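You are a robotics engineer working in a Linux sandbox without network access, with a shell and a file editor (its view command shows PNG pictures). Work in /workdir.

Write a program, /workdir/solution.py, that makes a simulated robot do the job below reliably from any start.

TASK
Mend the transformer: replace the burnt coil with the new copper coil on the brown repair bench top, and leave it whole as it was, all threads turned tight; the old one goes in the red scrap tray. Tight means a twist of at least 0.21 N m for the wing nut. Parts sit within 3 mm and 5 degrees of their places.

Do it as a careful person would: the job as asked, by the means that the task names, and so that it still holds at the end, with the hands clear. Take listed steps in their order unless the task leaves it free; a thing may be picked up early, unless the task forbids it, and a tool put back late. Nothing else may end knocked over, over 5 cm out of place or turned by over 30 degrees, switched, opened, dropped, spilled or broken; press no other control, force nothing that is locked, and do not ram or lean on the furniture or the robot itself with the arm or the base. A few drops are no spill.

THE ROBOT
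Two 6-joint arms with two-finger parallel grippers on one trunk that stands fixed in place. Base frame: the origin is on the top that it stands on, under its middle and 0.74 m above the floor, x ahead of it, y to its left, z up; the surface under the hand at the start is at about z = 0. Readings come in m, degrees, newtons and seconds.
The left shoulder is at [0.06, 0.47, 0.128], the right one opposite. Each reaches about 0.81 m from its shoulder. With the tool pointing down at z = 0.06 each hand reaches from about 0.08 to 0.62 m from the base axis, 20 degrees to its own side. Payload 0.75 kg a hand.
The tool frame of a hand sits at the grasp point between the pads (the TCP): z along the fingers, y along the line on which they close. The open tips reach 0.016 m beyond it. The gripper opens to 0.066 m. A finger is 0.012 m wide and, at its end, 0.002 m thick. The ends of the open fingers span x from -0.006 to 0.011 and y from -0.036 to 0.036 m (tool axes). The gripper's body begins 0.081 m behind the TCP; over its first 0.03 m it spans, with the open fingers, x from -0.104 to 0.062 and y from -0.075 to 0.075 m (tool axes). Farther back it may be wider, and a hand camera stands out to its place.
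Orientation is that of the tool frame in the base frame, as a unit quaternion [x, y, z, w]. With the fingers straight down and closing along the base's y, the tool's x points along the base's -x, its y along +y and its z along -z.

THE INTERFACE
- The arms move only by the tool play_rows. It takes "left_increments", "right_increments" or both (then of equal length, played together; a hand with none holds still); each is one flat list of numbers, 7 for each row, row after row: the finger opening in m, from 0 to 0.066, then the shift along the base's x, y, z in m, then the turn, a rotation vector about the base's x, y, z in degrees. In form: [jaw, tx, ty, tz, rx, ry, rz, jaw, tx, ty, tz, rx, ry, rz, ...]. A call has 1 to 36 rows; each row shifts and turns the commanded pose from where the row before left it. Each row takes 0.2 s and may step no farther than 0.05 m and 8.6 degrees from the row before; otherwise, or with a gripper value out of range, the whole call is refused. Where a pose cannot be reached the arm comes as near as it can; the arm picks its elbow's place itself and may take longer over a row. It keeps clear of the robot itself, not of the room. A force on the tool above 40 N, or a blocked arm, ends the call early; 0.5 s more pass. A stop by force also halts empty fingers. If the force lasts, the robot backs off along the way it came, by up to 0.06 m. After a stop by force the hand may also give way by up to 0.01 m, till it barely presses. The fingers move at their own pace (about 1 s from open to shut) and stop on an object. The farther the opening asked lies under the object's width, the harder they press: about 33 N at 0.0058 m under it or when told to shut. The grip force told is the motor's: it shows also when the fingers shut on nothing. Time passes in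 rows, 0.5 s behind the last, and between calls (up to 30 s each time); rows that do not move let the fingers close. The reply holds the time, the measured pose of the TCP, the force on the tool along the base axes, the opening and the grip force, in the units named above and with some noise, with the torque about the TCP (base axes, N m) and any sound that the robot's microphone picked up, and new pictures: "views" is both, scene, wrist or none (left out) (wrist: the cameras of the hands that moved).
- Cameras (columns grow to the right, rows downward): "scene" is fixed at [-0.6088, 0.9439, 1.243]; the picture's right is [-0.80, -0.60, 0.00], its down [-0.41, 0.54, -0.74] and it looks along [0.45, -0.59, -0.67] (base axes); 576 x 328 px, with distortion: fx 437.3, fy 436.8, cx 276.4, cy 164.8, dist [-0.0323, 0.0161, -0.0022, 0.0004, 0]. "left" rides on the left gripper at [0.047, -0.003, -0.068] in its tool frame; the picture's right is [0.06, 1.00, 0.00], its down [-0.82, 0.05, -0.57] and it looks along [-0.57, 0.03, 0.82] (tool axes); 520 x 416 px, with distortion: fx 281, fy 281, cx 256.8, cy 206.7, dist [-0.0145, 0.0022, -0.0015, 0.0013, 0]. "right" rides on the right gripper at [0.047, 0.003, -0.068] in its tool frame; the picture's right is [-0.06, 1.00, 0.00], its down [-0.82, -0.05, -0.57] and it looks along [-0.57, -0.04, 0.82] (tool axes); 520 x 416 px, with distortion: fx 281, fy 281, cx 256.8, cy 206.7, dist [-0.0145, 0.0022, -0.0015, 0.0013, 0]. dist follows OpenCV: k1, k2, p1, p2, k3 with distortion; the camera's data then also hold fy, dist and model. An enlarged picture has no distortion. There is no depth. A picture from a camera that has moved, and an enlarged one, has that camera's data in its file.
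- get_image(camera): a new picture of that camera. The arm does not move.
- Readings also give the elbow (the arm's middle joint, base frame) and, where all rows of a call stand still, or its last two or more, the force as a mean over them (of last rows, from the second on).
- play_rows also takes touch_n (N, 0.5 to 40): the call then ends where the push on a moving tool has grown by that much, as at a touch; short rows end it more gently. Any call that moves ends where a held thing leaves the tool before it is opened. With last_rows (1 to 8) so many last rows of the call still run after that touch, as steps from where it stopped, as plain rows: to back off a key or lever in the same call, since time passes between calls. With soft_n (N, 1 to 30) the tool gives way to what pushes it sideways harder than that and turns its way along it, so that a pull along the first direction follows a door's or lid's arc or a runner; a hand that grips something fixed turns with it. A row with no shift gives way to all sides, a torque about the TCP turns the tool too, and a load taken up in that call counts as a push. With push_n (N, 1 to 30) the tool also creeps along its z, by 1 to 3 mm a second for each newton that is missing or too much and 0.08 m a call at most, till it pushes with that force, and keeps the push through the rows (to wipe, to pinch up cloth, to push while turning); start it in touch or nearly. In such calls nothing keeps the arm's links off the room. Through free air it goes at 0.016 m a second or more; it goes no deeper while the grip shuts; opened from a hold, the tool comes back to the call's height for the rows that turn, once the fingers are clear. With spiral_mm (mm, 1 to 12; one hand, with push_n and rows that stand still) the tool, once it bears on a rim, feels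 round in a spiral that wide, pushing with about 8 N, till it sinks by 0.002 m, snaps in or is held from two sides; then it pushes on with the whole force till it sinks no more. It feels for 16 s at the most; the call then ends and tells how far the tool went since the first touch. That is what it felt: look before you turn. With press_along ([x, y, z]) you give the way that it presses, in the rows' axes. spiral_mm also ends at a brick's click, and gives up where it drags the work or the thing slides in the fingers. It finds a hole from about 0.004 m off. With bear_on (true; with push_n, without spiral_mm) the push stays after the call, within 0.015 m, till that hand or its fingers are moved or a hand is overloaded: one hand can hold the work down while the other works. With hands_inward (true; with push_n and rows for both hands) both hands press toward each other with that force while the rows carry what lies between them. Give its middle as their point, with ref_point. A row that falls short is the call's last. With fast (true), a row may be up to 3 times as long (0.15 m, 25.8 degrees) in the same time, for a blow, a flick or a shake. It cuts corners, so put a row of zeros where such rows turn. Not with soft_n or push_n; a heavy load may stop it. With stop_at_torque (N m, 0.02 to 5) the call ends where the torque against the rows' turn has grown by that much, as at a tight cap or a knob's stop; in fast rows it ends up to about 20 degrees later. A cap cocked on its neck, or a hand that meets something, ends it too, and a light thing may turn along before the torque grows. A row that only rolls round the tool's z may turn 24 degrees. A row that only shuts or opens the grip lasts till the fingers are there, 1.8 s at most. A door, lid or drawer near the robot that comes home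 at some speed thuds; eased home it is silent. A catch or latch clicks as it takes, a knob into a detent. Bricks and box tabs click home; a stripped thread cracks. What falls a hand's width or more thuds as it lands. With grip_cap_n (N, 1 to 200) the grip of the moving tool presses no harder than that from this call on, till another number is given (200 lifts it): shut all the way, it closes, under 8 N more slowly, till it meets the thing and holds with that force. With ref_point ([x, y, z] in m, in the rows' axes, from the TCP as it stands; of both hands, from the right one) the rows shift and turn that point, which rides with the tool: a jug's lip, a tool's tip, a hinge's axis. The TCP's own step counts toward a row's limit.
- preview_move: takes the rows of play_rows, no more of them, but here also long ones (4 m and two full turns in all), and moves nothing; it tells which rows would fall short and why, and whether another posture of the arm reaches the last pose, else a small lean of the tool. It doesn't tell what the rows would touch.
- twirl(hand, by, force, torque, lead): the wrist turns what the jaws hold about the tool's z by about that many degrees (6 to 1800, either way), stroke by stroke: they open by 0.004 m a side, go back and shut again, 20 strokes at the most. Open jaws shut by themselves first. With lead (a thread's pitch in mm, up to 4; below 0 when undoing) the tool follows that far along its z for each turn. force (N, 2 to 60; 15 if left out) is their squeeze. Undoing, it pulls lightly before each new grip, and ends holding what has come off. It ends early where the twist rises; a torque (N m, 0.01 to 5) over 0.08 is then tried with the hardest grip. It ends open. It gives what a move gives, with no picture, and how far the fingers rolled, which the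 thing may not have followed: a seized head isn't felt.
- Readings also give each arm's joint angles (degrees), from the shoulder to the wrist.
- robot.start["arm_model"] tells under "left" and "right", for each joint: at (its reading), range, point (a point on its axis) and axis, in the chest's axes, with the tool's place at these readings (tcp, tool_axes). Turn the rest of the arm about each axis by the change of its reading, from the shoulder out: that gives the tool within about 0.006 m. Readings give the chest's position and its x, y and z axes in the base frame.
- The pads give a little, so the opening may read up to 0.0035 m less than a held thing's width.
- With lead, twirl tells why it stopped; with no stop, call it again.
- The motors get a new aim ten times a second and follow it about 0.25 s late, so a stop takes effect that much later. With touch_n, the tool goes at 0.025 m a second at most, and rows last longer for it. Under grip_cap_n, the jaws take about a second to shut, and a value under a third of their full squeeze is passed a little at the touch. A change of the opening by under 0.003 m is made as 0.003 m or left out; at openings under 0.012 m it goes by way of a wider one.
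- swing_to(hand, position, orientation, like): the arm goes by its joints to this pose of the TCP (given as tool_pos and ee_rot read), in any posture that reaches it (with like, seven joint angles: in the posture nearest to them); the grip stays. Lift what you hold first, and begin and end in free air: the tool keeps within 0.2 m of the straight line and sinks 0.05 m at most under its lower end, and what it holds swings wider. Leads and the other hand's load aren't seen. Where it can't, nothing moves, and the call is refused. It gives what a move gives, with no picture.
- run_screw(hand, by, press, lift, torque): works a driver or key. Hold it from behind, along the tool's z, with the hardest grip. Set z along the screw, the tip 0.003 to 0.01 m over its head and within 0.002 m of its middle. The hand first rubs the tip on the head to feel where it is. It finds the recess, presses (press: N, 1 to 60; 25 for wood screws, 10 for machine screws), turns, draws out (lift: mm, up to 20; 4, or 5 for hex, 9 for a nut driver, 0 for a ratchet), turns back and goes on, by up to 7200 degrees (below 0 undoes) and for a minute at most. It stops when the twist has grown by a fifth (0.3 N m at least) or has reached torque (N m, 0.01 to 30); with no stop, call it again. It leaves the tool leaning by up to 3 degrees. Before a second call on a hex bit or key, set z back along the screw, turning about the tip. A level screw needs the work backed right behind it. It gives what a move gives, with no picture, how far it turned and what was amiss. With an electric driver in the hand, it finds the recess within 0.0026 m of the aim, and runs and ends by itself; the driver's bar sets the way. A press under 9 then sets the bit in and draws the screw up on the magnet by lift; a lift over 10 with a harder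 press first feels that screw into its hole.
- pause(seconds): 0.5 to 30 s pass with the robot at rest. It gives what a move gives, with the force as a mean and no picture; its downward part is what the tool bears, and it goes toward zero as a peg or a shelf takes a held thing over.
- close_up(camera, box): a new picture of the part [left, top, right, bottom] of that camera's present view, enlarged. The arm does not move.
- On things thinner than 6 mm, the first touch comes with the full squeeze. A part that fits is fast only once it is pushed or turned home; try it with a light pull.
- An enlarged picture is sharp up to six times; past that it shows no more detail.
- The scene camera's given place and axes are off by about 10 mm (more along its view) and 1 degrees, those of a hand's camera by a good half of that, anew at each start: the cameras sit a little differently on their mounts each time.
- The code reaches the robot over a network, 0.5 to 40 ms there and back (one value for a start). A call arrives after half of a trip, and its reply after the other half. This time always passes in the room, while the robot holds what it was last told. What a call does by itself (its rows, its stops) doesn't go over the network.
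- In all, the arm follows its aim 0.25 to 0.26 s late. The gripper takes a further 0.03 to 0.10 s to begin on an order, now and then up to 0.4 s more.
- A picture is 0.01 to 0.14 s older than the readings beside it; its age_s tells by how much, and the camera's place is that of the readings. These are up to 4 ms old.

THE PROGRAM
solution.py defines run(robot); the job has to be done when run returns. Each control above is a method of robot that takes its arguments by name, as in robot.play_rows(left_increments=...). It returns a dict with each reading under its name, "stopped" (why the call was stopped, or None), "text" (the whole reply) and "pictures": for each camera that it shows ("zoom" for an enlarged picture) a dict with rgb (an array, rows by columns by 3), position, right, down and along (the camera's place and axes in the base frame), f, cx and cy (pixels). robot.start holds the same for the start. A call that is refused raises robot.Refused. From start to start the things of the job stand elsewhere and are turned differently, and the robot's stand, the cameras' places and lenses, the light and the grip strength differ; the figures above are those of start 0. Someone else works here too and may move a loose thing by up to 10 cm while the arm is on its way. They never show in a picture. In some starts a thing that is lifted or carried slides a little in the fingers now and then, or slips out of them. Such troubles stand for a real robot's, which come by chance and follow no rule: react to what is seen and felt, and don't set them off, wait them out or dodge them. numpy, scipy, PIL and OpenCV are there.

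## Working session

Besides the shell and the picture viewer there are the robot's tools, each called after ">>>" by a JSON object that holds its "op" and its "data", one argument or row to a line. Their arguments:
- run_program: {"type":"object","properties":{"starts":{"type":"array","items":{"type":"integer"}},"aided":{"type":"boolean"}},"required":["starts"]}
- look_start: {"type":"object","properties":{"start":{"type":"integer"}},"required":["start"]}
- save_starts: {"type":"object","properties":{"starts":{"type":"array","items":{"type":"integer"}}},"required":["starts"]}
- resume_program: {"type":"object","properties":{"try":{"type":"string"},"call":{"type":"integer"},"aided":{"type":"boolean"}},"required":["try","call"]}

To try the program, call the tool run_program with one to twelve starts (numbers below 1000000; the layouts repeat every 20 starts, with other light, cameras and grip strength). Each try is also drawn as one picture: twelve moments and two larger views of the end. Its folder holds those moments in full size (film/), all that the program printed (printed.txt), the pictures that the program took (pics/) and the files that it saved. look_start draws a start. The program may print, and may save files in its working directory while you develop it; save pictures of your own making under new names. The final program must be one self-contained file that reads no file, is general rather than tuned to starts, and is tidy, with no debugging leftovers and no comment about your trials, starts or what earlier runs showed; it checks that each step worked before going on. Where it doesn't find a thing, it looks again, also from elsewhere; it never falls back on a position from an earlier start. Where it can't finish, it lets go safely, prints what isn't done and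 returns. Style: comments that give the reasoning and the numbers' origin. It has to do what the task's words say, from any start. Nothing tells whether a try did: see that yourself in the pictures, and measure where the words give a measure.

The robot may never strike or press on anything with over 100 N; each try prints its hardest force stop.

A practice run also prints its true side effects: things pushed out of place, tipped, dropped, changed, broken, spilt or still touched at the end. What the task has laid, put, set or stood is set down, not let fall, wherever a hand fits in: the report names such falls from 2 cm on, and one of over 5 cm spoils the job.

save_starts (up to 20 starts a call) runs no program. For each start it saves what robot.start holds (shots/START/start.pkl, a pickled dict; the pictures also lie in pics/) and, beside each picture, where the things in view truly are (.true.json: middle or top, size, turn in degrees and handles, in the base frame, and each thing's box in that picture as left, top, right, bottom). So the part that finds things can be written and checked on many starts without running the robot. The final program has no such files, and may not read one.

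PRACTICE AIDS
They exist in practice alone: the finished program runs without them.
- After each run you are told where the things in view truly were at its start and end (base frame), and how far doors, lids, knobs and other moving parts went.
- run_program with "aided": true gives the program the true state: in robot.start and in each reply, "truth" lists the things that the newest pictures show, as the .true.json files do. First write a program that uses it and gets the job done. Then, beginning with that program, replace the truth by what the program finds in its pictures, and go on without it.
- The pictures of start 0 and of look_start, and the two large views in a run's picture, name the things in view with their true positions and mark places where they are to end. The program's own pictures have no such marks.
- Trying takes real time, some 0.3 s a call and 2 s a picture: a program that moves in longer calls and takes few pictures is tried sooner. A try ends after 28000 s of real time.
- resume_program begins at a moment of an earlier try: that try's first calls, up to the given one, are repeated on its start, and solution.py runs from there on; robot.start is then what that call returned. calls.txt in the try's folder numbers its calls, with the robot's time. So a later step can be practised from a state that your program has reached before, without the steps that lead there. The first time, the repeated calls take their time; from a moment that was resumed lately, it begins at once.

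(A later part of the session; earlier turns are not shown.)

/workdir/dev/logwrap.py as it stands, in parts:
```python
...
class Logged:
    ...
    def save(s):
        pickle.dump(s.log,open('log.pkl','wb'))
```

>>> {"op": "run_program", "data": {
  "starts": [200,201,202,203,204,205,206]
}}

```text
start 200: the program ran to its end; ended at 1171 s after 850 calls; force stops 0; side effects: none; picture: runs/052_start200/film.png
truly, at the start (base frame, m): copper coil middle [0.155, 0.015, 0.056], turned -90.0 degrees; copper coil middle [0.03, -0.209, 0.03], turned -157.0 degrees; copper coil middle [0.155, -0.095, 0.056], turned -90.0 degrees; clamp channel middle [0.155, -0.04, 0.093], turned -90.0 degrees; wing nut middle [0.155, 0.046, 0.107], turned -90.0 degrees; wing nut middle [0.155, -0.126, 0.107], turned -90.0 degrees; burnt coil middle [0.155, -0.04, 0.056], turned -90.0 degrees; red scrap tray top [0.185, 0.235, 0.004], turned -90.0 degrees; leaflet middle [0.392, -0.134, 0.133], turned -88.0 degrees; red scrap tray middle [0.185, 0.235, 0.015], turned -90.0 degrees; transformer core middle [0.155, -0.04, 0.057], turned -90.0 degrees
truly, at the end (base frame, m): copper coil middle [0.155, 0.015, 0.056], turned -90.0 degrees; copper coil middle [0.155, -0.04, 0.056], turned -90.0 degrees; copper coil middle [0.155, -0.095, 0.056], turned -90.0 degrees; clamp channel middle [0.155, -0.041, 0.093], turned -90.0 degrees; wing nut middle [0.155, 0.046, 0.107], turned -149.0 degrees; wing nut middle [0.155, -0.126, 0.107], turned 54.0 degrees; burnt coil middle [0.186, 0.24, 0.034], turned -59.0 degrees; red scrap tray middle [0.185, 0.235, 0.015], turned -90.0 degrees; transformer core middle [0.155, -0.04, 0.057], turned -90.0 degrees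; leaflet middle [0.392, -0.134, 0.133], turned -88.0 degrees; yellow wound tooth middle [-0.115, -0.3, 0.034], turned -84.0 degrees
The transformer is mended and the burnt coil is in the scrap tray.

start 201: the program ran to its end; ended at 1181 s after 876 calls; force stops 0; side effects: none; picture: runs/052_start201/film.png
truly, at the start (base frame, m): copper coil middle [0.255, 0.065, 0.056], turned -90.0 degrees; copper coil middle [0.2, -0.216, 0.03], turned -18.0 degrees; copper coil middle [0.255, -0.045, 0.056], turned -90.0 degrees; laminated bar middle [0.255, 0.01, 0.088], turned -90.0 degrees; clamp channel middle [0.255, 0.01, 0.093], turned -90.0 degrees; wing nut middle [0.255, 0.096, 0.107], turned -90.0 degrees; wing nut middle [0.255, -0.076, 0.107], turned -90.0 degrees; burnt coil middle [0.255, 0.01, 0.056], turned -90.0 degrees; red scrap tray top [0.285, 0.285, 0.004], turned -90.0 degrees; transformer core middle [0.255, 0.01, 0.057], turned -90.0 degrees; leaflet middle [0.508, 0.052, 0.133], turned -94.0 degrees; red scrap tray middle [0.285, 0.285, 0.015], turned -90.0 degrees
truly, at the end (base frame, m): copper coil middle [0.255, 0.065, 0.056], turned -90.0 degrees; copper coil middle [0.255, 0.01, 0.056], turned 90.0 degrees; copper coil middle [0.255, -0.045, 0.056], turned -90.0 degrees; clamp channel middle [0.255, 0.011, 0.093], turned -90.0 degrees; wing nut middle [0.255, 0.096, 0.107], turned -134.0 degrees; wing nut middle [0.255, -0.076, 0.107], turned 17.0 degrees; burnt coil middle [0.283, 0.286, 0.034], turned -38.0 degrees; red scrap tray top [0.285, 0.285, 0.004], turned -90.0 degrees; yellow wound tooth middle [-0.015, -0.25, 0.034], turned -84.0 degrees; red scrap tray middle [0.285, 0.285, 0.015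], turned -90.0 degrees; transformer core middle [0.255, 0.01, 0.057], turned -90.0 degrees
The transformer is mended and the burnt coil is in the scrap tray.

start 202: the program ran to its end; ended at 1169 s after 851 calls; force stops 0; side effects: none; picture: runs/052_start202/film.png
truly, at the start (base frame, m): copper coil middle [0.155, 0.015, 0.056], turned -90.0 degrees; copper coil middle [0.077, -0.316, 0.03], turned -47.0 degrees; copper coil middle [0.155, -0.095, 0.056], turned -90.0 degrees; clamp channel middle [0.155, -0.04, 0.093], turned -90.0 degrees; wing nut middle [0.155, 0.046, 0.107], turned -90.0 degrees; wing nut middle [0.155, -0.126, 0.107], turned -90.0 degrees; burnt coil middle [0.155, -0.04, 0.056], turned -90.0 degrees; red scrap tray top [0.185, 0.235, 0.004], turned -90.0 degrees; leaflet middle [0.4, -0.2, 0.133], turned -76.0 degrees; transformer core middle [0.155, -0.04, 0.057], turned -90.0 degrees; red scrap tray middle [0.185, 0.235, 0.015], turned -90.0 degrees
truly, at the end (base frame, m): copper coil middle [0.155, 0.015, 0.056], turned -90.0 degrees; copper coil middle [0.155, -0.04, 0.056], turned -90.0 degrees; copper coil middle [0.155, -0.095, 0.056], turned -90.0 degrees; clamp channel middle [0.155, -0.04, 0.093], turned -90.0 degrees; wing nut middle [0.155, 0.046, 0.107], turned -159.0 degrees; wing nut middle [0.155, -0.126, 0.107], turned 58.0 degrees; burnt coil middle [0.184, 0.24, 0.034], turned -61.0 degrees; red scrap tray top [0.185, 0.235, 0.004], turned -90.0 degrees; red scrap tray middle [0.185, 0.235, 0.015], turned -90.0 degrees; leaflet middle [0.4, -0.2, 0.133], turned -76.0 degrees; transformer core middle [0.155, -0.04, 0.057], turned -90.0 degrees; yellow wound tooth middle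 [-0.115, -0.3, 0.034], turned -84.0 degrees
The transformer is mended and the burnt coil is in the scrap tray.

start 203: the program ran to its end; ended at 1159 s after 853 calls; force stops 0; side effects: none; picture: runs/052_start203/film.png
truly, at the start (base frame, m): copper coil middle [0.155, 0.015, 0.056], turned -90.0 degrees; copper coil middle [0.052, -0.159, 0.03], turned -130.0 degrees; copper coil middle [0.155, -0.095, 0.056], turned -90.0 degrees; laminated bar middle [0.155, -0.04, 0.088], turned -90.0 degrees; clamp channel middle [0.155, -0.04, 0.093], turned -90.0 degrees; wing nut middle [0.155, 0.046, 0.107], turned -90.0 degrees; wing nut middle [0.155, -0.126, 0.107], turned -90.0 degrees; burnt coil middle [0.155, -0.04, 0.056], turned -90.0 degrees; red scrap tray top [0.185, 0.235, 0.004], turned -90.0 degrees; leaflet middle [0.406, -0.135, 0.133], turned -106.0 degrees; transformer core middle [0.155, -0.04, 0.057], turned -90.0 degrees; red scrap tray middle [0.185, 0.235, 0.015], turned -90.0 degrees
truly, at the end (base frame, m): copper coil middle [0.155, 0.015, 0.056], turned -90.0 degrees; copper coil middle [0.155, -0.04, 0.056], turned -90.0 degrees; copper coil middle [0.155, -0.095, 0.056], turned -90.0 degrees; laminated bar middle [0.155, -0.04, 0.088], turned -90.0 degrees; clamp channel middle [0.155, -0.041, 0.093], turned -90.0 degrees; wing nut middle [0.155, 0.046, 0.107], turned -136.0 degrees; wing nut middle [0.155, -0.126, 0.107], turned 48.0 degrees; burnt coil middle [0.183, 0.236, 0.034], turned -62.0 degrees; red scrap tray top [0.185, 0.235, 0.004], turned -90.0 degrees; red scrap tray middle [0.185, 0.235, 0.015], turned -90.0 degrees; transformer core middle [0.155, -0.04, 0.057], turned -90.0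 degrees; leaflet middle [0.406, -0.135, 0.133], turned -106.0 degrees
The transformer is mended and the burnt coil is in the scrap tray.

start 204: the program ran to its end; ended at 1181 s after 880 calls; force stops 0; side effects: none; picture: runs/052_start204/film.png
truly, at the start (base frame, m): copper coil middle [0.105, -0.035, 0.056], turned -90.0 degrees; copper coil middle [0.122, -0.266, 0.03], turned 55.0 degrees; copper coil middle [0.105, -0.145, 0.056], turned -90.0 degrees; clamp channel middle [0.105, -0.09, 0.093], turned -90.0 degrees; wing nut middle [0.105, -0.004, 0.107], turned -90.0 degrees; wing nut middle [0.105, -0.176, 0.107], turned -90.0 degrees; burnt coil middle [0.105, -0.09, 0.056], turned -90.0 degrees; red scrap tray top [0.135, 0.185, 0.004], turned -90.0 degrees; leaflet middle [0.305, -0.274, 0.133], turned -100.0 degrees
truly, at the end (base frame, m): copper coil middle [0.105, -0.035, 0.056], turned -90.0 degrees; copper coil middle [0.105, -0.09, 0.056], turned 90.0 degrees; copper coil middle [0.105, -0.145, 0.056], turned -90.0 degrees; laminated bar middle [0.105, -0.091, 0.088], turned -90.0 degrees; clamp channel middle [0.104, -0.091, 0.093], turned -90.0 degrees; wing nut middle [0.105, -0.004, 0.107], turned 27.0 degrees; wing nut middle [0.105, -0.176, 0.107], turned 53.0 degrees; burnt coil middle [0.136, 0.188, 0.034], turned -75.0 degrees; red scrap tray top [0.135, 0.185, 0.004], turned -90.0 degrees; leaflet middle [0.305, -0.274, 0.133], turned -100.0 degrees; red scrap tray middle [0.135, 0.185, 0.015], turned -90.0 degrees; transformer core middle [0.105, -0.09, 0.057], turned -90.0 degrees; yellow wound tooth middle [-0.165, -0.35, 0.034], turned -84.0 degrees
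The transformer is mended and the burnt coil is in the scrap tray.

start 205: the program ran to its end; ended at 1199 s after 888 calls; force stops 0; side effects: none; picture: runs/052_start205/film.png
truly, at the start (base frame, m): copper coil middle [0.205, 0.065, 0.056], turned -90.0 degrees; copper coil middle [0.317, -0.06, 0.03], turned -166.0 degrees; copper coil middle [0.205, -0.045, 0.056], turned -90.0 degrees; clamp channel middle [0.205, 0.01, 0.093], turned -90.0 degrees; burnt coil middle [0.205, 0.01, 0.056], turned -90.0 degrees; red scrap tray top [0.235, 0.285, 0.004], turned -90.0 degrees; red scrap tray middle [0.235, 0.285, 0.015], turned -90.0 degrees; leaflet middle [0.482, -0.03, 0.133], turned -83.0 degrees; transformer core middle [0.205, 0.01, 0.057], turned -90.0 degrees
truly, at the end (base frame, m): copper coil middle [0.205, 0.065, 0.056], turned -90.0 degrees; copper coil middle [0.205, 0.01, 0.056], turned 90.0 degrees; copper coil middle [0.205, -0.045, 0.056], turned -90.0 degrees; clamp channel middle [0.205, 0.01, 0.093], turned -90.0 degrees; wing nut middle [0.205, 0.096, 0.107], turned 98.0 degrees; wing nut middle [0.205, -0.076, 0.107], turned 50.0 degrees; burnt coil middle [0.235, 0.285, 0.034], turned -49.0 degrees; red scrap tray top [0.235, 0.285, 0.004], turned -90.0 degrees; red scrap tray middle [0.235, 0.285, 0.015], turned -90.0 degrees; yellow wound tooth middle [-0.065, -0.25, 0.034], turned -84.0 degrees; transformer core middle [0.205, 0.01, 0.057], turned -90.0 degrees; leaflet middle [0.482, -0.03, 0.133], turned -83.0 degrees
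The transformer is mended and the burnt coil is in the scrap tray.

start 206: the program ran to its end; ended at 1254 s after 933 calls; force stops 0; side effects: none; picture: runs/052_start206/film.png
truly, at the start (base frame, m): copper coil middle [0.155, 0.065, 0.056], turned -90.0 degrees; copper coil middle [0.107, -0.167, 0.03], turned 116.0 degrees; copper coil middle [0.155, -0.045, 0.056], turned -90.0 degrees; laminated bar middle [0.155, 0.01, 0.088], turned -90.0 degrees; clamp channel middle [0.155, 0.01, 0.093], turned -90.0 degrees; wing nut middle [0.155, 0.096, 0.107], turned -90.0 degrees; wing nut middle [0.155, -0.076, 0.107], turned -90.0 degrees; burnt coil middle [0.155, 0.01, 0.056], turned -90.0 degrees; red scrap tray top [0.185, 0.285, 0.004], turned -90.0 degrees; leaflet middle [0.366, -0.168, 0.133], turned -102.0 degrees; transformer core middle [0.155, 0.01, 0.057], turned -90.0 degrees; red scrap tray middle [0.185, 0.285, 0.015], turned -90.0 degrees
truly, at the end (base frame, m): copper coil middle [0.155, 0.065, 0.056], turned -90.0 degrees; copper coil middle [0.155, 0.01, 0.056], turned 90.0 degrees; copper coil middle [0.155, -0.045, 0.056], turned -90.0 degrees; laminated bar middle [0.155, 0.01, 0.088], turned -90.0 degrees; clamp channel middle [0.155, 0.011, 0.093], turned -90.0 degrees; wing nut middle [0.155, 0.096, 0.107], turned -141.0 degrees; wing nut middle [0.155, -0.076, 0.107], turned 50.0 degrees; burnt coil middle [0.183, 0.288, 0.034], turned -55.0 degrees; red scrap tray top [0.185, 0.285, 0.004], turned -90.0 degrees; red scrap tray middle [0.185, 0.285, 0.015], turned -90.0 degrees; leaflet middle [0.366, -0.168, 0.133], turned -102.0 degrees; transformer core middle [0.155, 0.01, 0.057], turned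 -90.0 degrees
The transformer is mended and the burnt coil is in the scrap tray.
```

```bash
cd /workdir; md5sum solution.py dev/old/r052/solution.py; ls runs | tail -9; ls runs/052_start206; cat runs/052_start206/printed.txt | tail -30 | cut -c1-400
```

```text
1f369f2afb90d0e81ec9143d626ca4e4  solution.py
1f369f2afb90d0e81ec9143d626ca4e4  dev/old/r052/solution.py
051_start119
051_start124
052_start200
052_start201
052_start202
052_start203
052_start204
052_start205
052_start206
calls.txt
film
film.png
pics
printed.txt
solution.py
The transformer is mended and the burnt coil is in the scrap tray.
```

View /workdir/runs/052_start206/film.png

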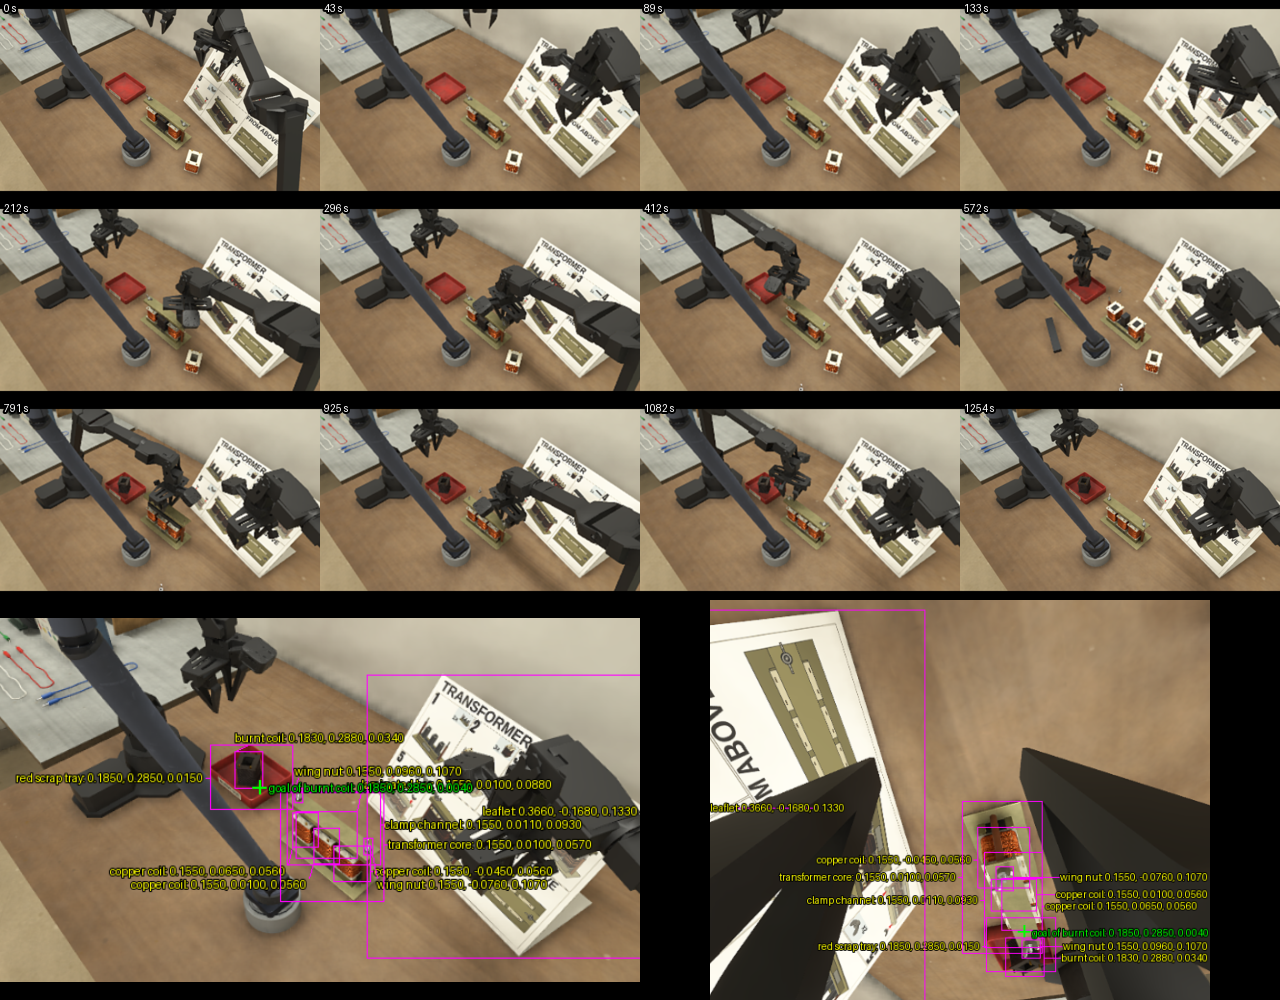

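```bash
cd /workdir; sed -n 1,140p solution.py
```

```text
"""Mend the transformer: swap its burnt coil for the new one.

The transformer is taken apart from the top (two wing nuts, clamp channel, laminated bar, burnt
coil), the burnt coil goes in the scrap tray, and the rest is built up again with the new coil.

The parts have about 1 mm of play on their guides, while the arms' readings are off by millimetres
and degrees. So each hand steers by its own camera: models of the parts' edges are laid on the
pictures, and a Kalman filter keeps track of the errors of the arms and of the transformer's pose.
Each step is checked by sight or by feel. What has slipped or been moved is looked for, and the
step is done again from there.

Poses are 4 x 4 matrices in the base frame, in metres and radians, unless noted otherwise.
"""
from contextlib import suppress
from functools import cached_property, lru_cache

import cv2
import numpy as np
from scipy import ndimage
from scipy.linalg import block_diag
from scipy.spatial import ConvexHull
from scipy.spatial.transform import Rotation as Rot

MM = 0.001
DEG = np.pi / 180
UP = np.array([0.0, 0.0, 1.0])
OPEN = 0.066                                    # the gripper's widest opening
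ROW_UNITS = np.array([1, 1, 1, DEG, DEG, DEG])  # rows are given in metres and degrees
SHORT = 'out of reach'                          # a reply's words for a row that fell short


class Failed(Exception):
    """A step could not be made to work."""


class Crooked(Exception):
    """A hand has a part, or has left it, in a way that it cannot go on from."""


class Missing(Exception):
    """A part is not where it was, or has slipped out of the hand."""


class Lost(Exception):
    """The transformer is not where it was."""


MISHAPS = Crooked, Missing, Lost
TROUBLES = Failed, np.linalg.LinAlgError, *MISHAPS


# ---------------------------------------------------------------- poses

def rot(v):
    return cv2.Rodrigues(np.asarray(v, float).reshape(3))[0]


def rz(a):
    return rot([0, 0, a])


def rotvec(R):
    return Rot.from_matrix(R[:3, :3]).as_rotvec()


def pose(p=(0, 0, 0), R=None):
    T = np.eye(4)
    T[:3, 3] = p
    if R is not None:
        T[:3, :3] = R[:3, :3]
    return T


def inv(T):
    return pose(-T[:3, :3].T @ T[:3, 3], T[:3, :3].T)


def apply(T, P):
    return np.asarray(P, float) @ T[:3, :3].T + T[:3, 3]


def yaw_of(T):
    return np.arctan2(T[1, 0], T[0, 0])


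def heading_of(T):
    """Which way a tool's camera looks, told by the line on which the fingers close."""
    return np.arctan2(-T[0, 1], T[1, 1])


def tilt_of(T):
    """How far the z axis of a pose is from plumb, up or down."""
    return np.arccos(min(abs(T[2, 2]), 1))


def wrap(a, period=2 * np.pi):
    return (a + period / 2) % period - period / 2


def shifted(T, d):
    return pose(T[:3, 3] + d, T)


def level(T):
    """The pose T set upright on the bench."""
    return pose([*T[:2, 3], 0], rz(yaw_of(T)))


def gap(A, B):
    """Shift and turn, along the base axes, that lead from pose A to pose B."""
    return np.r_[B[:3, 3] - A[:3, 3], rotvec(B[:3, :3] @ A[:3, :3].T)]


def moved(T, d):
    """The pose T after such a shift and turn."""
    return pose(T[:3, 3] + d[:3], rot(d[3:]) @ T[:3, :3])


def apart(A, B):
    return np.linalg.norm(A[:3, 3] - B[:3, 3])


def down(p, heading):
    """Tool pointing down at p; its camera looks along the given heading."""
    return pose(p, rz(heading) @ np.diag([-1.0, 1.0, -1.0]))


# ---------------------------------------------------------------- arms

class Arm:
    """Brings an arm's readings to given values, although its joints are soft and stick.

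    A joint stays put while its command is within a band round it. So a joint that is to move is
    commanded to the edge of its band, and one that is to stay is commanded to the middle.
    """

    # The readings list seven joints, but the third one is locked.
    JOINTS = [0, 1, 3, 4, 5, 6]
    # Lower and upper edges of the bands: how far each joint lags when it is driven slowly either
    # way. Those of shoulder and elbow are lopsided by the arm's weight.
```

```bash
cd /workdir; grep -n -i "symmetr\|half turn\|half a turn\|either way\|both ways" solution.py | cut -c1-200; ls runs/052_start206/pics | wc -l; ls runs/052_start206/film; ls runs/052_start206/pics | sed -n 1,200p | tr '\n' ' ' | cut -c1-1500
```

```text
1403:        """The cost and the pose of the part at T or at T after half a turn, whichever is better with this grip."""
1404:        # Every part is the same both ways round; still, one that was in before had better go back as it was.
1411:        """T or T after half a turn, whichever gives the wrist more nearly this twist with this grip."""
2030:# The fingers spin a free nut by its wing tips, half a turn a stroke. The true tool axis is off the
558
00_0s.png
01_43s.png
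02_89s.png
03_133s.png
04_212s.png
05_296s.png
06_412s.png
07_572s.png
08_791s.png
09_925s.png
10_1082s.png
11_1254s.png
000_left.json 000_left.png 000_right.json 000_right.png 000_scene.json 000_scene.png 009_left.json 009_left.png 013_right.json 013_right.png 016_left.json 016_left.png 017_zoom.json 017_zoom.png 018_zoom.json 018_zoom.png 020_left.json 020_left.png 023_left.json 023_left.png 027_left.json 027_left.png 030_left.json 030_left.png 034_left.json 034_left.png 037_left.json 037_left.png 041_left.json 041_left.png 044_left.json 044_left.png 048_left.json 048_left.png 052_left.json 052_left.png 055_left.json 055_left.png 059_left.json 059_left.png 066_right.json 066_right.png 067_zoom.json 067_zoom.png 068_zoom.json 068_zoom.png 070_right.json 070_right.png 074_right.json 074_right.png 079_right.json 079_right.png 082_right.json 082_right.png 086_right.json 086_right.png 089_right.json 089_right.png 093_right.json 093_right.png 096_right.json 096_right.png 100_right.json 100_right.png 103_right.json 103_right.png 107_right.json 107_right.png 110_right.json 110_right.png 116_right.json 116_right.png 117_zoom.json 117_zoom.png 119_right.json 119_right.png 120_zoom.json 120_zoom.png 139_right.json 139_right.png 140_zoom.json 140_zoom.png 145_right.json 145_right.png 146_zoom.json 146_zoom.png 151_right.json 151_right.png 152_zoom.json 152_zoom.png 158_right.json 158_right.png 159_zoom.json 159_zoom.png 163_right.json 163_right.png 164_zoom.json 164_zoom.png 169_right.json 169_right.png 170_zoom.json 170_zoom.png 173_right.json 173_right.png 174_zoom.json 174_zoom.png 179_right.json 179_
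```

```bash
cd /workdir; sed -n 1395,1420p solution.py; python3 - <<'E'
import glob
from PIL import Image
fs=sorted(glob.glob('runs/052_start206/pics/*_zoom.png'))
print(len(fs))
sel=fs[::max(1,len(fs)//20)][:20]
W,H=320,256
m=Image.new('RGB',(W*5,H*4))
for i,f in enumerate(sel):
    m.paste(Image.open(f).convert('RGB').resize((W,H)),((i%5)*W,(i//5)*H))
m.save('/tmp/m.png')
print([f.split('/')[-1][:3] for f in sel])
E
```

```text
        """The cost of having the tool at T to take or to leave the part."""
        P = apply(T, hand_points(part.opening, 10))
        known, mapped = self.distance(P, part).min(), self.bench.clearance(P).min()
        # The map errs by a centimetre on the safe side, but what is known to be in the way is in the way.
        return (excess((0.02 - min(known, mapped)) / 0.01) + excess(-mapped / 0.002)
                + excess((0.005 - known) / 0.0006) + self.strain(hand, T) + self.stoop(T))

    def best_way(self, hand, part, T, grip):
        """The cost and the pose of the part at T or at T after half a turn, whichever is better with this grip."""
        # Every part is the same both ways round; still, one that was in before had better go back as it was.
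        ways = [(self.effort(hand, part, S @ grip) + extra, S)
                for S, extra in ((T, 0.0), (T @ HALF_TURN, 8.0 * part.long))]
        return min(ways, key=lambda way: way[0])

    @staticmethod
    def facing(hand, T, grip, twist):
        """T or T after half a turn, whichever gives the wrist more nearly this twist with this grip."""
        return min(T, T @ HALF_TURN, key=lambda S: abs(hand.polar(S @ grip)[2] - twist))

    def grip_options(self, hand, part, goal):
        """The grips with which this hand might take the part: what each will cost later on, and if it is makeshift."""
        T = self.where(part)
        parking = self.parking(hand, part, part.grip())[0][0]
        onward = [(cost + (parking if goal is None else self.best_way(hand, part, goal, grip)[0]), grip)
                  for grip, cost in part.working_grips()]
        toppled = excess((tilt_of(T) - 20 * DEG) / (5 * DEG)) + 1e4 * (T[2, 2] < 0)
125
['017', '140', '174', '214', '260', '293', '332', '367', '403', '440', '484', '518', '570', '615', '650', '691', '721', '755', '815', '845']
```

View /tmp/m.png

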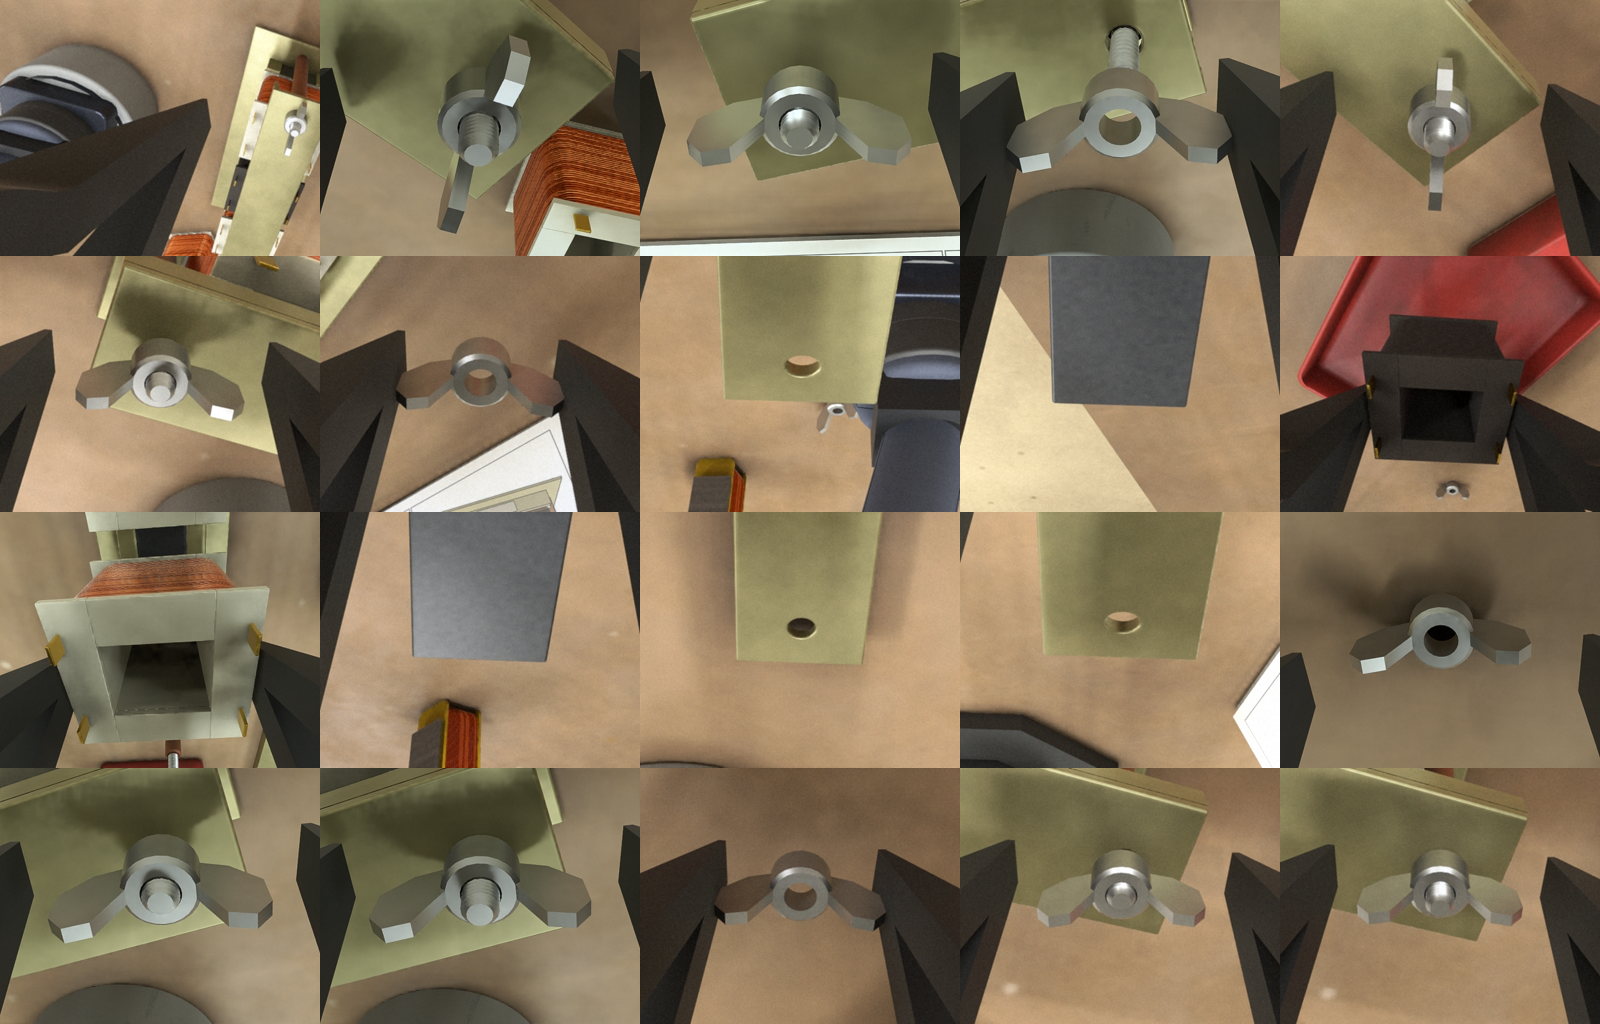

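>>> {"op": "run_program", "data": {
  "starts": [207,208,209,210,211,212,213]
}}

```text
start 207: the program ran to its end; ended at 1194 s after 853 calls; force stops 0; side effects: none; picture: runs/053_start207/film.png
truly, at the start (base frame, m): copper coil middle [0.205, 0.015, 0.056], turned -90.0 degrees; copper coil middle [0.097, -0.31, 0.03], turned 82.0 degrees; copper coil middle [0.205, -0.095, 0.056], turned -90.0 degrees; laminated bar middle [0.205, -0.04, 0.088], turned -90.0 degrees; clamp channel middle [0.205, -0.04, 0.093], turned -90.0 degrees; wing nut middle [0.205, 0.046, 0.107], turned -90.0 degrees; wing nut middle [0.205, -0.126, 0.107], turned -90.0 degrees; burnt coil middle [0.205, -0.04, 0.056], turned -90.0 degrees; red scrap tray top [0.235, 0.235, 0.004], turned -90.0 degrees; leaflet middle [0.436, -0.092, 0.133], turned -101.0 degrees; transformer core middle [0.205, -0.04, 0.057], turned -90.0 degrees; red scrap tray middle [0.235, 0.235, 0.015], turned -90.0 degrees
truly, at the end (base frame, m): copper coil middle [0.205, 0.015, 0.056], turned -90.0 degrees; copper coil middle [0.205, -0.04, 0.056], turned 90.0 degrees; copper coil middle [0.205, -0.095, 0.056], turned -90.0 degrees; laminated bar middle [0.205, -0.04, 0.088], turned -90.0 degrees; clamp channel middle [0.205, -0.04, 0.093], turned -90.0 degrees; wing nut middle [0.205, 0.046, 0.107], turned -159.0 degrees; wing nut middle [0.205, -0.126, 0.107], turned 39.0 degrees; burnt coil middle [0.236, 0.237, 0.034], turned -54.0 degrees; red scrap tray top [0.235, 0.235, 0.004], turned -90.0 degrees; red scrap tray middle [0.235, 0.235, 0.015], turned -90.0 degrees; yellow wound tooth middle [-0.065, -0.3, 0.034], turned -84.0 degrees; transformer core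 middle [0.205, -0.04, 0.057], turned -90.0 degrees; leaflet middle [0.436, -0.092, 0.133], turned -101.0 degrees
The transformer is mended and the burnt coil is in the scrap tray.

start 208: the program ran to its end; ended at 1186 s after 877 calls; force stops 0; side effects: none; picture: runs/053_start208/film.png
truly, at the start (base frame, m): copper coil middle [0.155, 0.015, 0.056], turned -90.0 degrees; copper coil middle [-0.042, -0.162, 0.03], turned 56.0 degrees; copper coil middle [0.155, -0.095, 0.056], turned -90.0 degrees; laminated bar middle [0.155, -0.04, 0.088], turned -90.0 degrees; clamp channel middle [0.155, -0.04, 0.093], turned -90.0 degrees; wing nut middle [0.155, 0.046, 0.107], turned -90.0 degrees; wing nut middle [0.155, -0.126, 0.107], turned -90.0 degrees; burnt coil middle [0.155, -0.04, 0.056], turned -90.0 degrees; red scrap tray top [0.185, 0.235, 0.004], turned -90.0 degrees; leaflet middle [0.448, 0.033, 0.133], turned -97.0 degrees; transformer core middle [0.155, -0.04, 0.057], turned -90.0 degrees; red scrap tray middle [0.185, 0.235, 0.015], turned -90.0 degrees
truly, at the end (base frame, m): copper coil middle [0.155, 0.015, 0.056], turned -90.0 degrees; copper coil middle [0.155, -0.04, 0.056], turned 90.0 degrees; copper coil middle [0.155, -0.095, 0.056], turned -90.0 degrees; laminated bar middle [0.156, -0.039, 0.088], turned -90.0 degrees; clamp channel middle [0.155, -0.039, 0.093], turned -90.0 degrees; wing nut middle [0.155, 0.046, 0.107], turned -143.0 degrees; wing nut middle [0.155, -0.126, 0.107], turned 40.0 degrees; burnt coil middle [0.184, 0.237, 0.034], turned -59.0 degrees; red scrap tray top [0.185, 0.235, 0.004], turned -90.0 degrees; red scrap tray middle [0.185, 0.235, 0.015], turned -90.0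 degrees; transformer core middle [0.155, -0.04, 0.057], turned -90.0 degrees; leaflet middle [0.448, 0.033, 0.133], turned -97.0 degrees
The transformer is mended and the burnt coil is in the scrap tray.

start 209: the program ran to its end; ended at 1224 s after 893 calls; force stops 0; side effects: none; picture: runs/053_start209/film.png
truly, at the start (base frame, m): copper coil middle [0.105, -0.035, 0.056], turned -90.0 degrees; copper coil middle [-0.174, -0.218, 0.03], turned -142.0 degrees; copper coil middle [0.105, -0.145, 0.056], turned -90.0 degrees; laminated bar middle [0.105, -0.09, 0.088], turned -90.0 degrees; clamp channel middle [0.105, -0.09, 0.093], turned -90.0 degrees; wing nut middle [0.105, -0.004, 0.107], turned -90.0 degrees; wing nut middle [0.105, -0.176, 0.107], turned -90.0 degrees; burnt coil middle [0.105, -0.09, 0.056], turned -90.0 degrees; red scrap tray top [0.135, 0.185, 0.004], turned -90.0 degrees; leaflet middle [0.383, -0.009, 0.133], turned -79.0 degrees; transformer core middle [0.105, -0.09, 0.057], turned -90.0 degrees
truly, at the end (base frame, m): copper coil middle [0.105, -0.035, 0.056], turned -90.0 degrees; copper coil middle [0.105, -0.09, 0.056], turned 90.0 degrees; copper coil middle [0.105, -0.145, 0.056], turned -90.0 degrees; laminated bar middle [0.105, -0.091, 0.088], turned -90.0 degrees; clamp channel middle [0.105, -0.091, 0.093], turned -90.0 degrees; wing nut middle [0.105, -0.004, 0.107], turned 51.0 degrees; wing nut middle [0.105, -0.176, 0.107], turned -137.0 degrees; burnt coil middle [0.135, 0.187, 0.034], turned -74.0 degrees; red scrap tray top [0.135, 0.185, 0.004], turned -90.0 degrees; red scrap tray middle [0.135, 0.185, 0.015], turned -90.0 degrees; transformer core middle [0.105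, -0.09, 0.057], turned -90.0 degrees; yellow wound tooth middle [-0.165, -0.35, 0.034], turned -84.0 degrees; leaflet middle [0.383, -0.009, 0.133], turned -79.0 degrees
The transformer is mended and the burnt coil is in the scrap tray.

start 210: the program ran to its end; ended at 1187 s after 850 calls; force stops 0; side effects: none; picture: runs/053_start210/film.png
truly, at the start (base frame, m): copper coil middle [0.155, 0.015, 0.056], turned -90.0 degrees; copper coil middle [0.048, -0.107, 0.03], turned 100.0 degrees; copper coil middle [0.155, -0.095, 0.056], turned -90.0 degrees; laminated bar middle [0.155, -0.04, 0.088], turned -90.0 degrees; clamp channel middle [0.155, -0.04, 0.093], turned -90.0 degrees; wing nut middle [0.155, 0.046, 0.107], turned -90.0 degrees; wing nut middle [0.155, -0.126, 0.107], turned -90.0 degrees; burnt coil middle [0.155, -0.04, 0.056], turned -90.0 degrees; red scrap tray top [0.185, 0.235, 0.004], turned -90.0 degrees; leaflet middle [0.336, -0.143, 0.133], turned -94.0 degrees; red scrap tray middle [0.185, 0.235, 0.015], turned -90.0 degrees; transformer core middle [0.155, -0.04, 0.057], turned -90.0 degrees
truly, at the end (base frame, m): copper coil middle [0.155, 0.015, 0.056], turned -90.0 degrees; copper coil middle [0.156, -0.04, 0.056], turned 90.0 degrees; copper coil middle [0.155, -0.095, 0.056], turned -90.0 degrees; laminated bar middle [0.155, -0.04, 0.088], turned -90.0 degrees; clamp channel middle [0.155, -0.041, 0.093], turned -90.0 degrees; wing nut middle [0.155, 0.046, 0.107], turned -144.0 degrees; wing nut middle [0.155, -0.126, 0.107], turned -146.0 degrees; burnt coil middle [0.182, 0.237, 0.034], turned -61.0 degrees; red scrap tray top [0.185, 0.235, 0.004], turned -90.0 degrees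; red scrap tray middle [0.185, 0.235, 0.015], turned -90.0 degrees; leaflet middle [0.336, -0.143, 0.133], turned -94.0 degrees; transformer core middle [0.155, -0.04, 0.057], turned -90.0 degrees
The transformer is mended and the burnt coil is in the scrap tray.

start 211: the program ran to its end; ended at 1109 s after 826 calls; force stops 0; side effects: none; picture: runs/053_start211/film.png
truly, at the start (base frame, m): copper coil middle [0.155, 0.015, 0.056], turned -90.0 degrees; copper coil middle [-0.037, -0.133, 0.03], turned 14.0 degrees; copper coil middle [0.155, -0.095, 0.056], turned -90.0 degrees; clamp channel middle [0.155, -0.04, 0.093], turned -90.0 degrees; wing nut middle [0.155, 0.046, 0.107], turned -90.0 degrees; wing nut middle [0.155, -0.126, 0.107], turned -90.0 degrees; burnt coil middle [0.155, -0.04, 0.056], turned -90.0 degrees; red scrap tray top [0.185, 0.235, 0.004], turned -90.0 degrees; leaflet middle [0.353, -0.126, 0.133], turned -100.0 degrees; red scrap tray middle [0.185, 0.235, 0.015], turned -90.0 degrees; transformer core middle [0.155, -0.04, 0.057], turned -90.0 degrees
truly, at the end (base frame, m): copper coil middle [0.155, 0.015, 0.056], turned -90.0 degrees; copper coil middle [0.155, -0.04, 0.056], turned -90.0 degrees; copper coil middle [0.155, -0.095, 0.056], turned -90.0 degrees; clamp channel middle [0.155, -0.039, 0.093], turned -90.0 degrees; wing nut middle [0.155, 0.046, 0.107], turned -137.0 degrees; wing nut middle [0.155, -0.126, 0.107], turned 30.0 degrees; burnt coil middle [0.184, 0.235, 0.034], turned -59.0 degrees; red scrap tray top [0.185, 0.235, 0.004], turned -90.0 degrees; red scrap tray middle [0.185, 0.235, 0.015], turned -90.0 degrees; leaflet middle [0.353, -0.126, 0.133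], turned -100.0 degrees; transformer core middle [0.155, -0.04, 0.057], turned -90.0 degrees; yellow wound tooth middle [-0.115, -0.3, 0.034], turned -84.0 degrees
The transformer is mended and the burnt coil is in the scrap tray.

start 212: the program ran to its end; ended at 1241 s after 924 calls; force stops 0; side effects: none; picture: runs/053_start212/film.png
truly, at the start (base frame, m): copper coil middle [0.255, 0.115, 0.056], turned -90.0 degrees; copper coil middle [0.018, -0.11, 0.03], turned 168.0 degrees; copper coil middle [0.255, 0.005, 0.056], turned -90.0 degrees; clamp channel middle [0.255, 0.06, 0.093], turned -90.0 degrees; wing nut middle [0.255, 0.146, 0.107], turned -90.0 degrees; wing nut middle [0.255, -0.026, 0.107], turned -90.0 degrees; burnt coil middle [0.255, 0.06, 0.056], turned -90.0 degrees; red scrap tray top [0.285, 0.335, 0.004], turned -90.0 degrees; transformer core middle [0.255, 0.06, 0.057], turned -90.0 degrees; leaflet middle [0.484, 0.09, 0.133], turned -86.0 degrees; red scrap tray middle [0.285, 0.335, 0.015], turned -90.0 degrees; yellow wound tooth middle [-0.015, -0.2, 0.034], turned -84.0 degrees
truly, at the end (base frame, m): copper coil middle [0.255, 0.115, 0.056], turned -90.0 degrees; copper coil middle [0.255, 0.06, 0.056], turned 90.0 degrees; copper coil middle [0.255, 0.005, 0.056], turned -90.0 degrees; clamp channel middle [0.254, 0.061, 0.093], turned -90.0 degrees; wing nut middle [0.255, 0.146, 0.107], turned -139.0 degrees; wing nut middle [0.255, -0.026, 0.107], turned 38.0 degrees; burnt coil middle [0.283, 0.338, 0.034], turned -29.0 degrees; red scrap tray top [0.285, 0.335, 0.004], turned -90.0 degrees; yellow wound tooth middle [-0.015, -0.2, 0.034], turned -84.0 degrees; red scrap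 tray middle [0.285, 0.335, 0.015], turned -90.0 degrees; transformer core middle [0.255, 0.06, 0.057], turned -90.0 degrees; leaflet middle [0.484, 0.09, 0.133], turned -86.0 degrees
The transformer is mended and the burnt coil is in the scrap tray.

start 213: the program ran to its end; ended at 1263 s after 911 calls; force stops 0; side effects: none; picture: runs/053_start213/film.png
truly, at the start (base frame, m): copper coil middle [0.155, 0.015, 0.056], turned -90.0 degrees; copper coil middle [0.08, -0.201, 0.03], turned -7.0 degrees; copper coil middle [0.155, -0.095, 0.056], turned -90.0 degrees; clamp channel middle [0.155, -0.04, 0.093], turned -90.0 degrees; wing nut middle [0.155, 0.046, 0.107], turned -90.0 degrees; wing nut middle [0.155, -0.126, 0.107], turned -90.0 degrees; burnt coil middle [0.155, -0.04, 0.056], turned -90.0 degrees; red scrap tray top [0.185, 0.235, 0.004], turned -90.0 degrees; leaflet middle [0.398, -0.097, 0.133], turned -96.0 degrees; transformer core middle [0.155, -0.04, 0.057], turned -90.0 degrees; red scrap tray middle [0.185, 0.235, 0.015], turned -90.0 degrees
truly, at the end (base frame, m): copper coil middle [0.155, 0.015, 0.056], turned -90.0 degrees; copper coil middle [0.155, -0.04, 0.056], turned -90.0 degrees; copper coil middle [0.155, -0.095, 0.056], turned -90.0 degrees; laminated bar middle [0.155, -0.039, 0.088], turned -90.0 degrees; clamp channel middle [0.155, -0.04, 0.093], turned -90.0 degrees; wing nut middle [0.155, 0.046, 0.107], turned -133.0 degrees; wing nut middle [0.155, -0.126, 0.107], turned 54.0 degrees; burnt coil middle [0.184, 0.236, 0.034], turned -60.0 degrees; red scrap tray top [0.185, 0.235, 0.004], turned -90.0 degrees; red scrap tray middle [0.185, 0.235, 0.015], turned -90.0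 degrees; transformer core middle [0.155, -0.04, 0.057], turned -90.0 degrees; yellow wound tooth middle [-0.115, -0.3, 0.034], turned -84.0 degrees; leaflet middle [0.398, -0.097, 0.133], turned -96.0 degrees
The transformer is mended and the burnt coil is in the scrap tray.
```

```bash
cd /workdir; tail -75 runs/052_start205/calls.txt | cut -c1-200
```

```text
814 1106.8 s play_rows
815 1108.1 s play_rows
816 1108.2 s preview_move
817 1111.9 s play_rows
818 1112.0 s preview_move
819 1119.4 s play_rows
820 1119.4 s get_image
821 1119.4 s close_up
822 1121.8 s play_rows
823 1123.2 s play_rows
824 1123.2 s get_image
825 1123.2 s close_up
826 1125.3 s play_rows
827 1126.7 s play_rows
828 1128.0 s play_rows
829 1129.3 s play_rows
830 1130.8 s play_rows
831 1131.9 s play_rows
832 1133.1 s play_rows
833 1134.2 s play_rows
834 1135.3 s play_rows
835 1136.4 s play_rows
836 1137.5 s play_rows
837 1138.7 s play_rows
838 1139.8 s play_rows
839 1140.9 s play_rows
840 1142.0 s play_rows
841 1143.1 s play_rows
842 1144.2 s play_rows
843 1145.4 s play_rows
844 1146.5 s play_rows
845 1147.6 s play_rows
846 1148.7 s play_rows
847 1149.8 s play_rows
848 1151.0 s play_rows
849 1152.1 s play_rows
850 1153.2 s play_rows
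851 1154.3 s play_rows
852 1155.4 s play_rows
853 1156.6 s play_rows
854 1157.7 s play_rows
855 1158.8 s play_rows
856 1159.9 s play_rows
857 1161.0 s play_rows
858 1162.1 s play_rows
859 1163.2 s play_rows
860 1164.0 s play_rows
861 1165.3 s play_rows
862 1165.4 s preview_move
863 1169.9 s play_rows
864 1170.0 s preview_move
865 1173.7 s play_rows
866 1173.7 s get_image
867 1173.8 s close_up
868 1175.2 s play_rows
869 1177.0 s play_rows
870 1177.0 s get_image
871 1177.0 s close_up
872 1179.0 s play_rows
873 1180.4 s play_rows
874 1181.7 s play_rows
875 1183.0 s play_rows
876 1184.1 s play_rows
877 1185.2 s play_rows
878 1186.4 s play_rows
879 1187.5 s play_rows
880 1188.6 s play_rows
881 1189.7 s play_rows
882 1190.8 s play_rows
883 1192.0 s play_rows
884 1193.1 s play_rows
885 1193.8 s play_rows
886 1195.1 s play_rows
887 1195.2 s preview_move
888 1198.9 s play_rows
```

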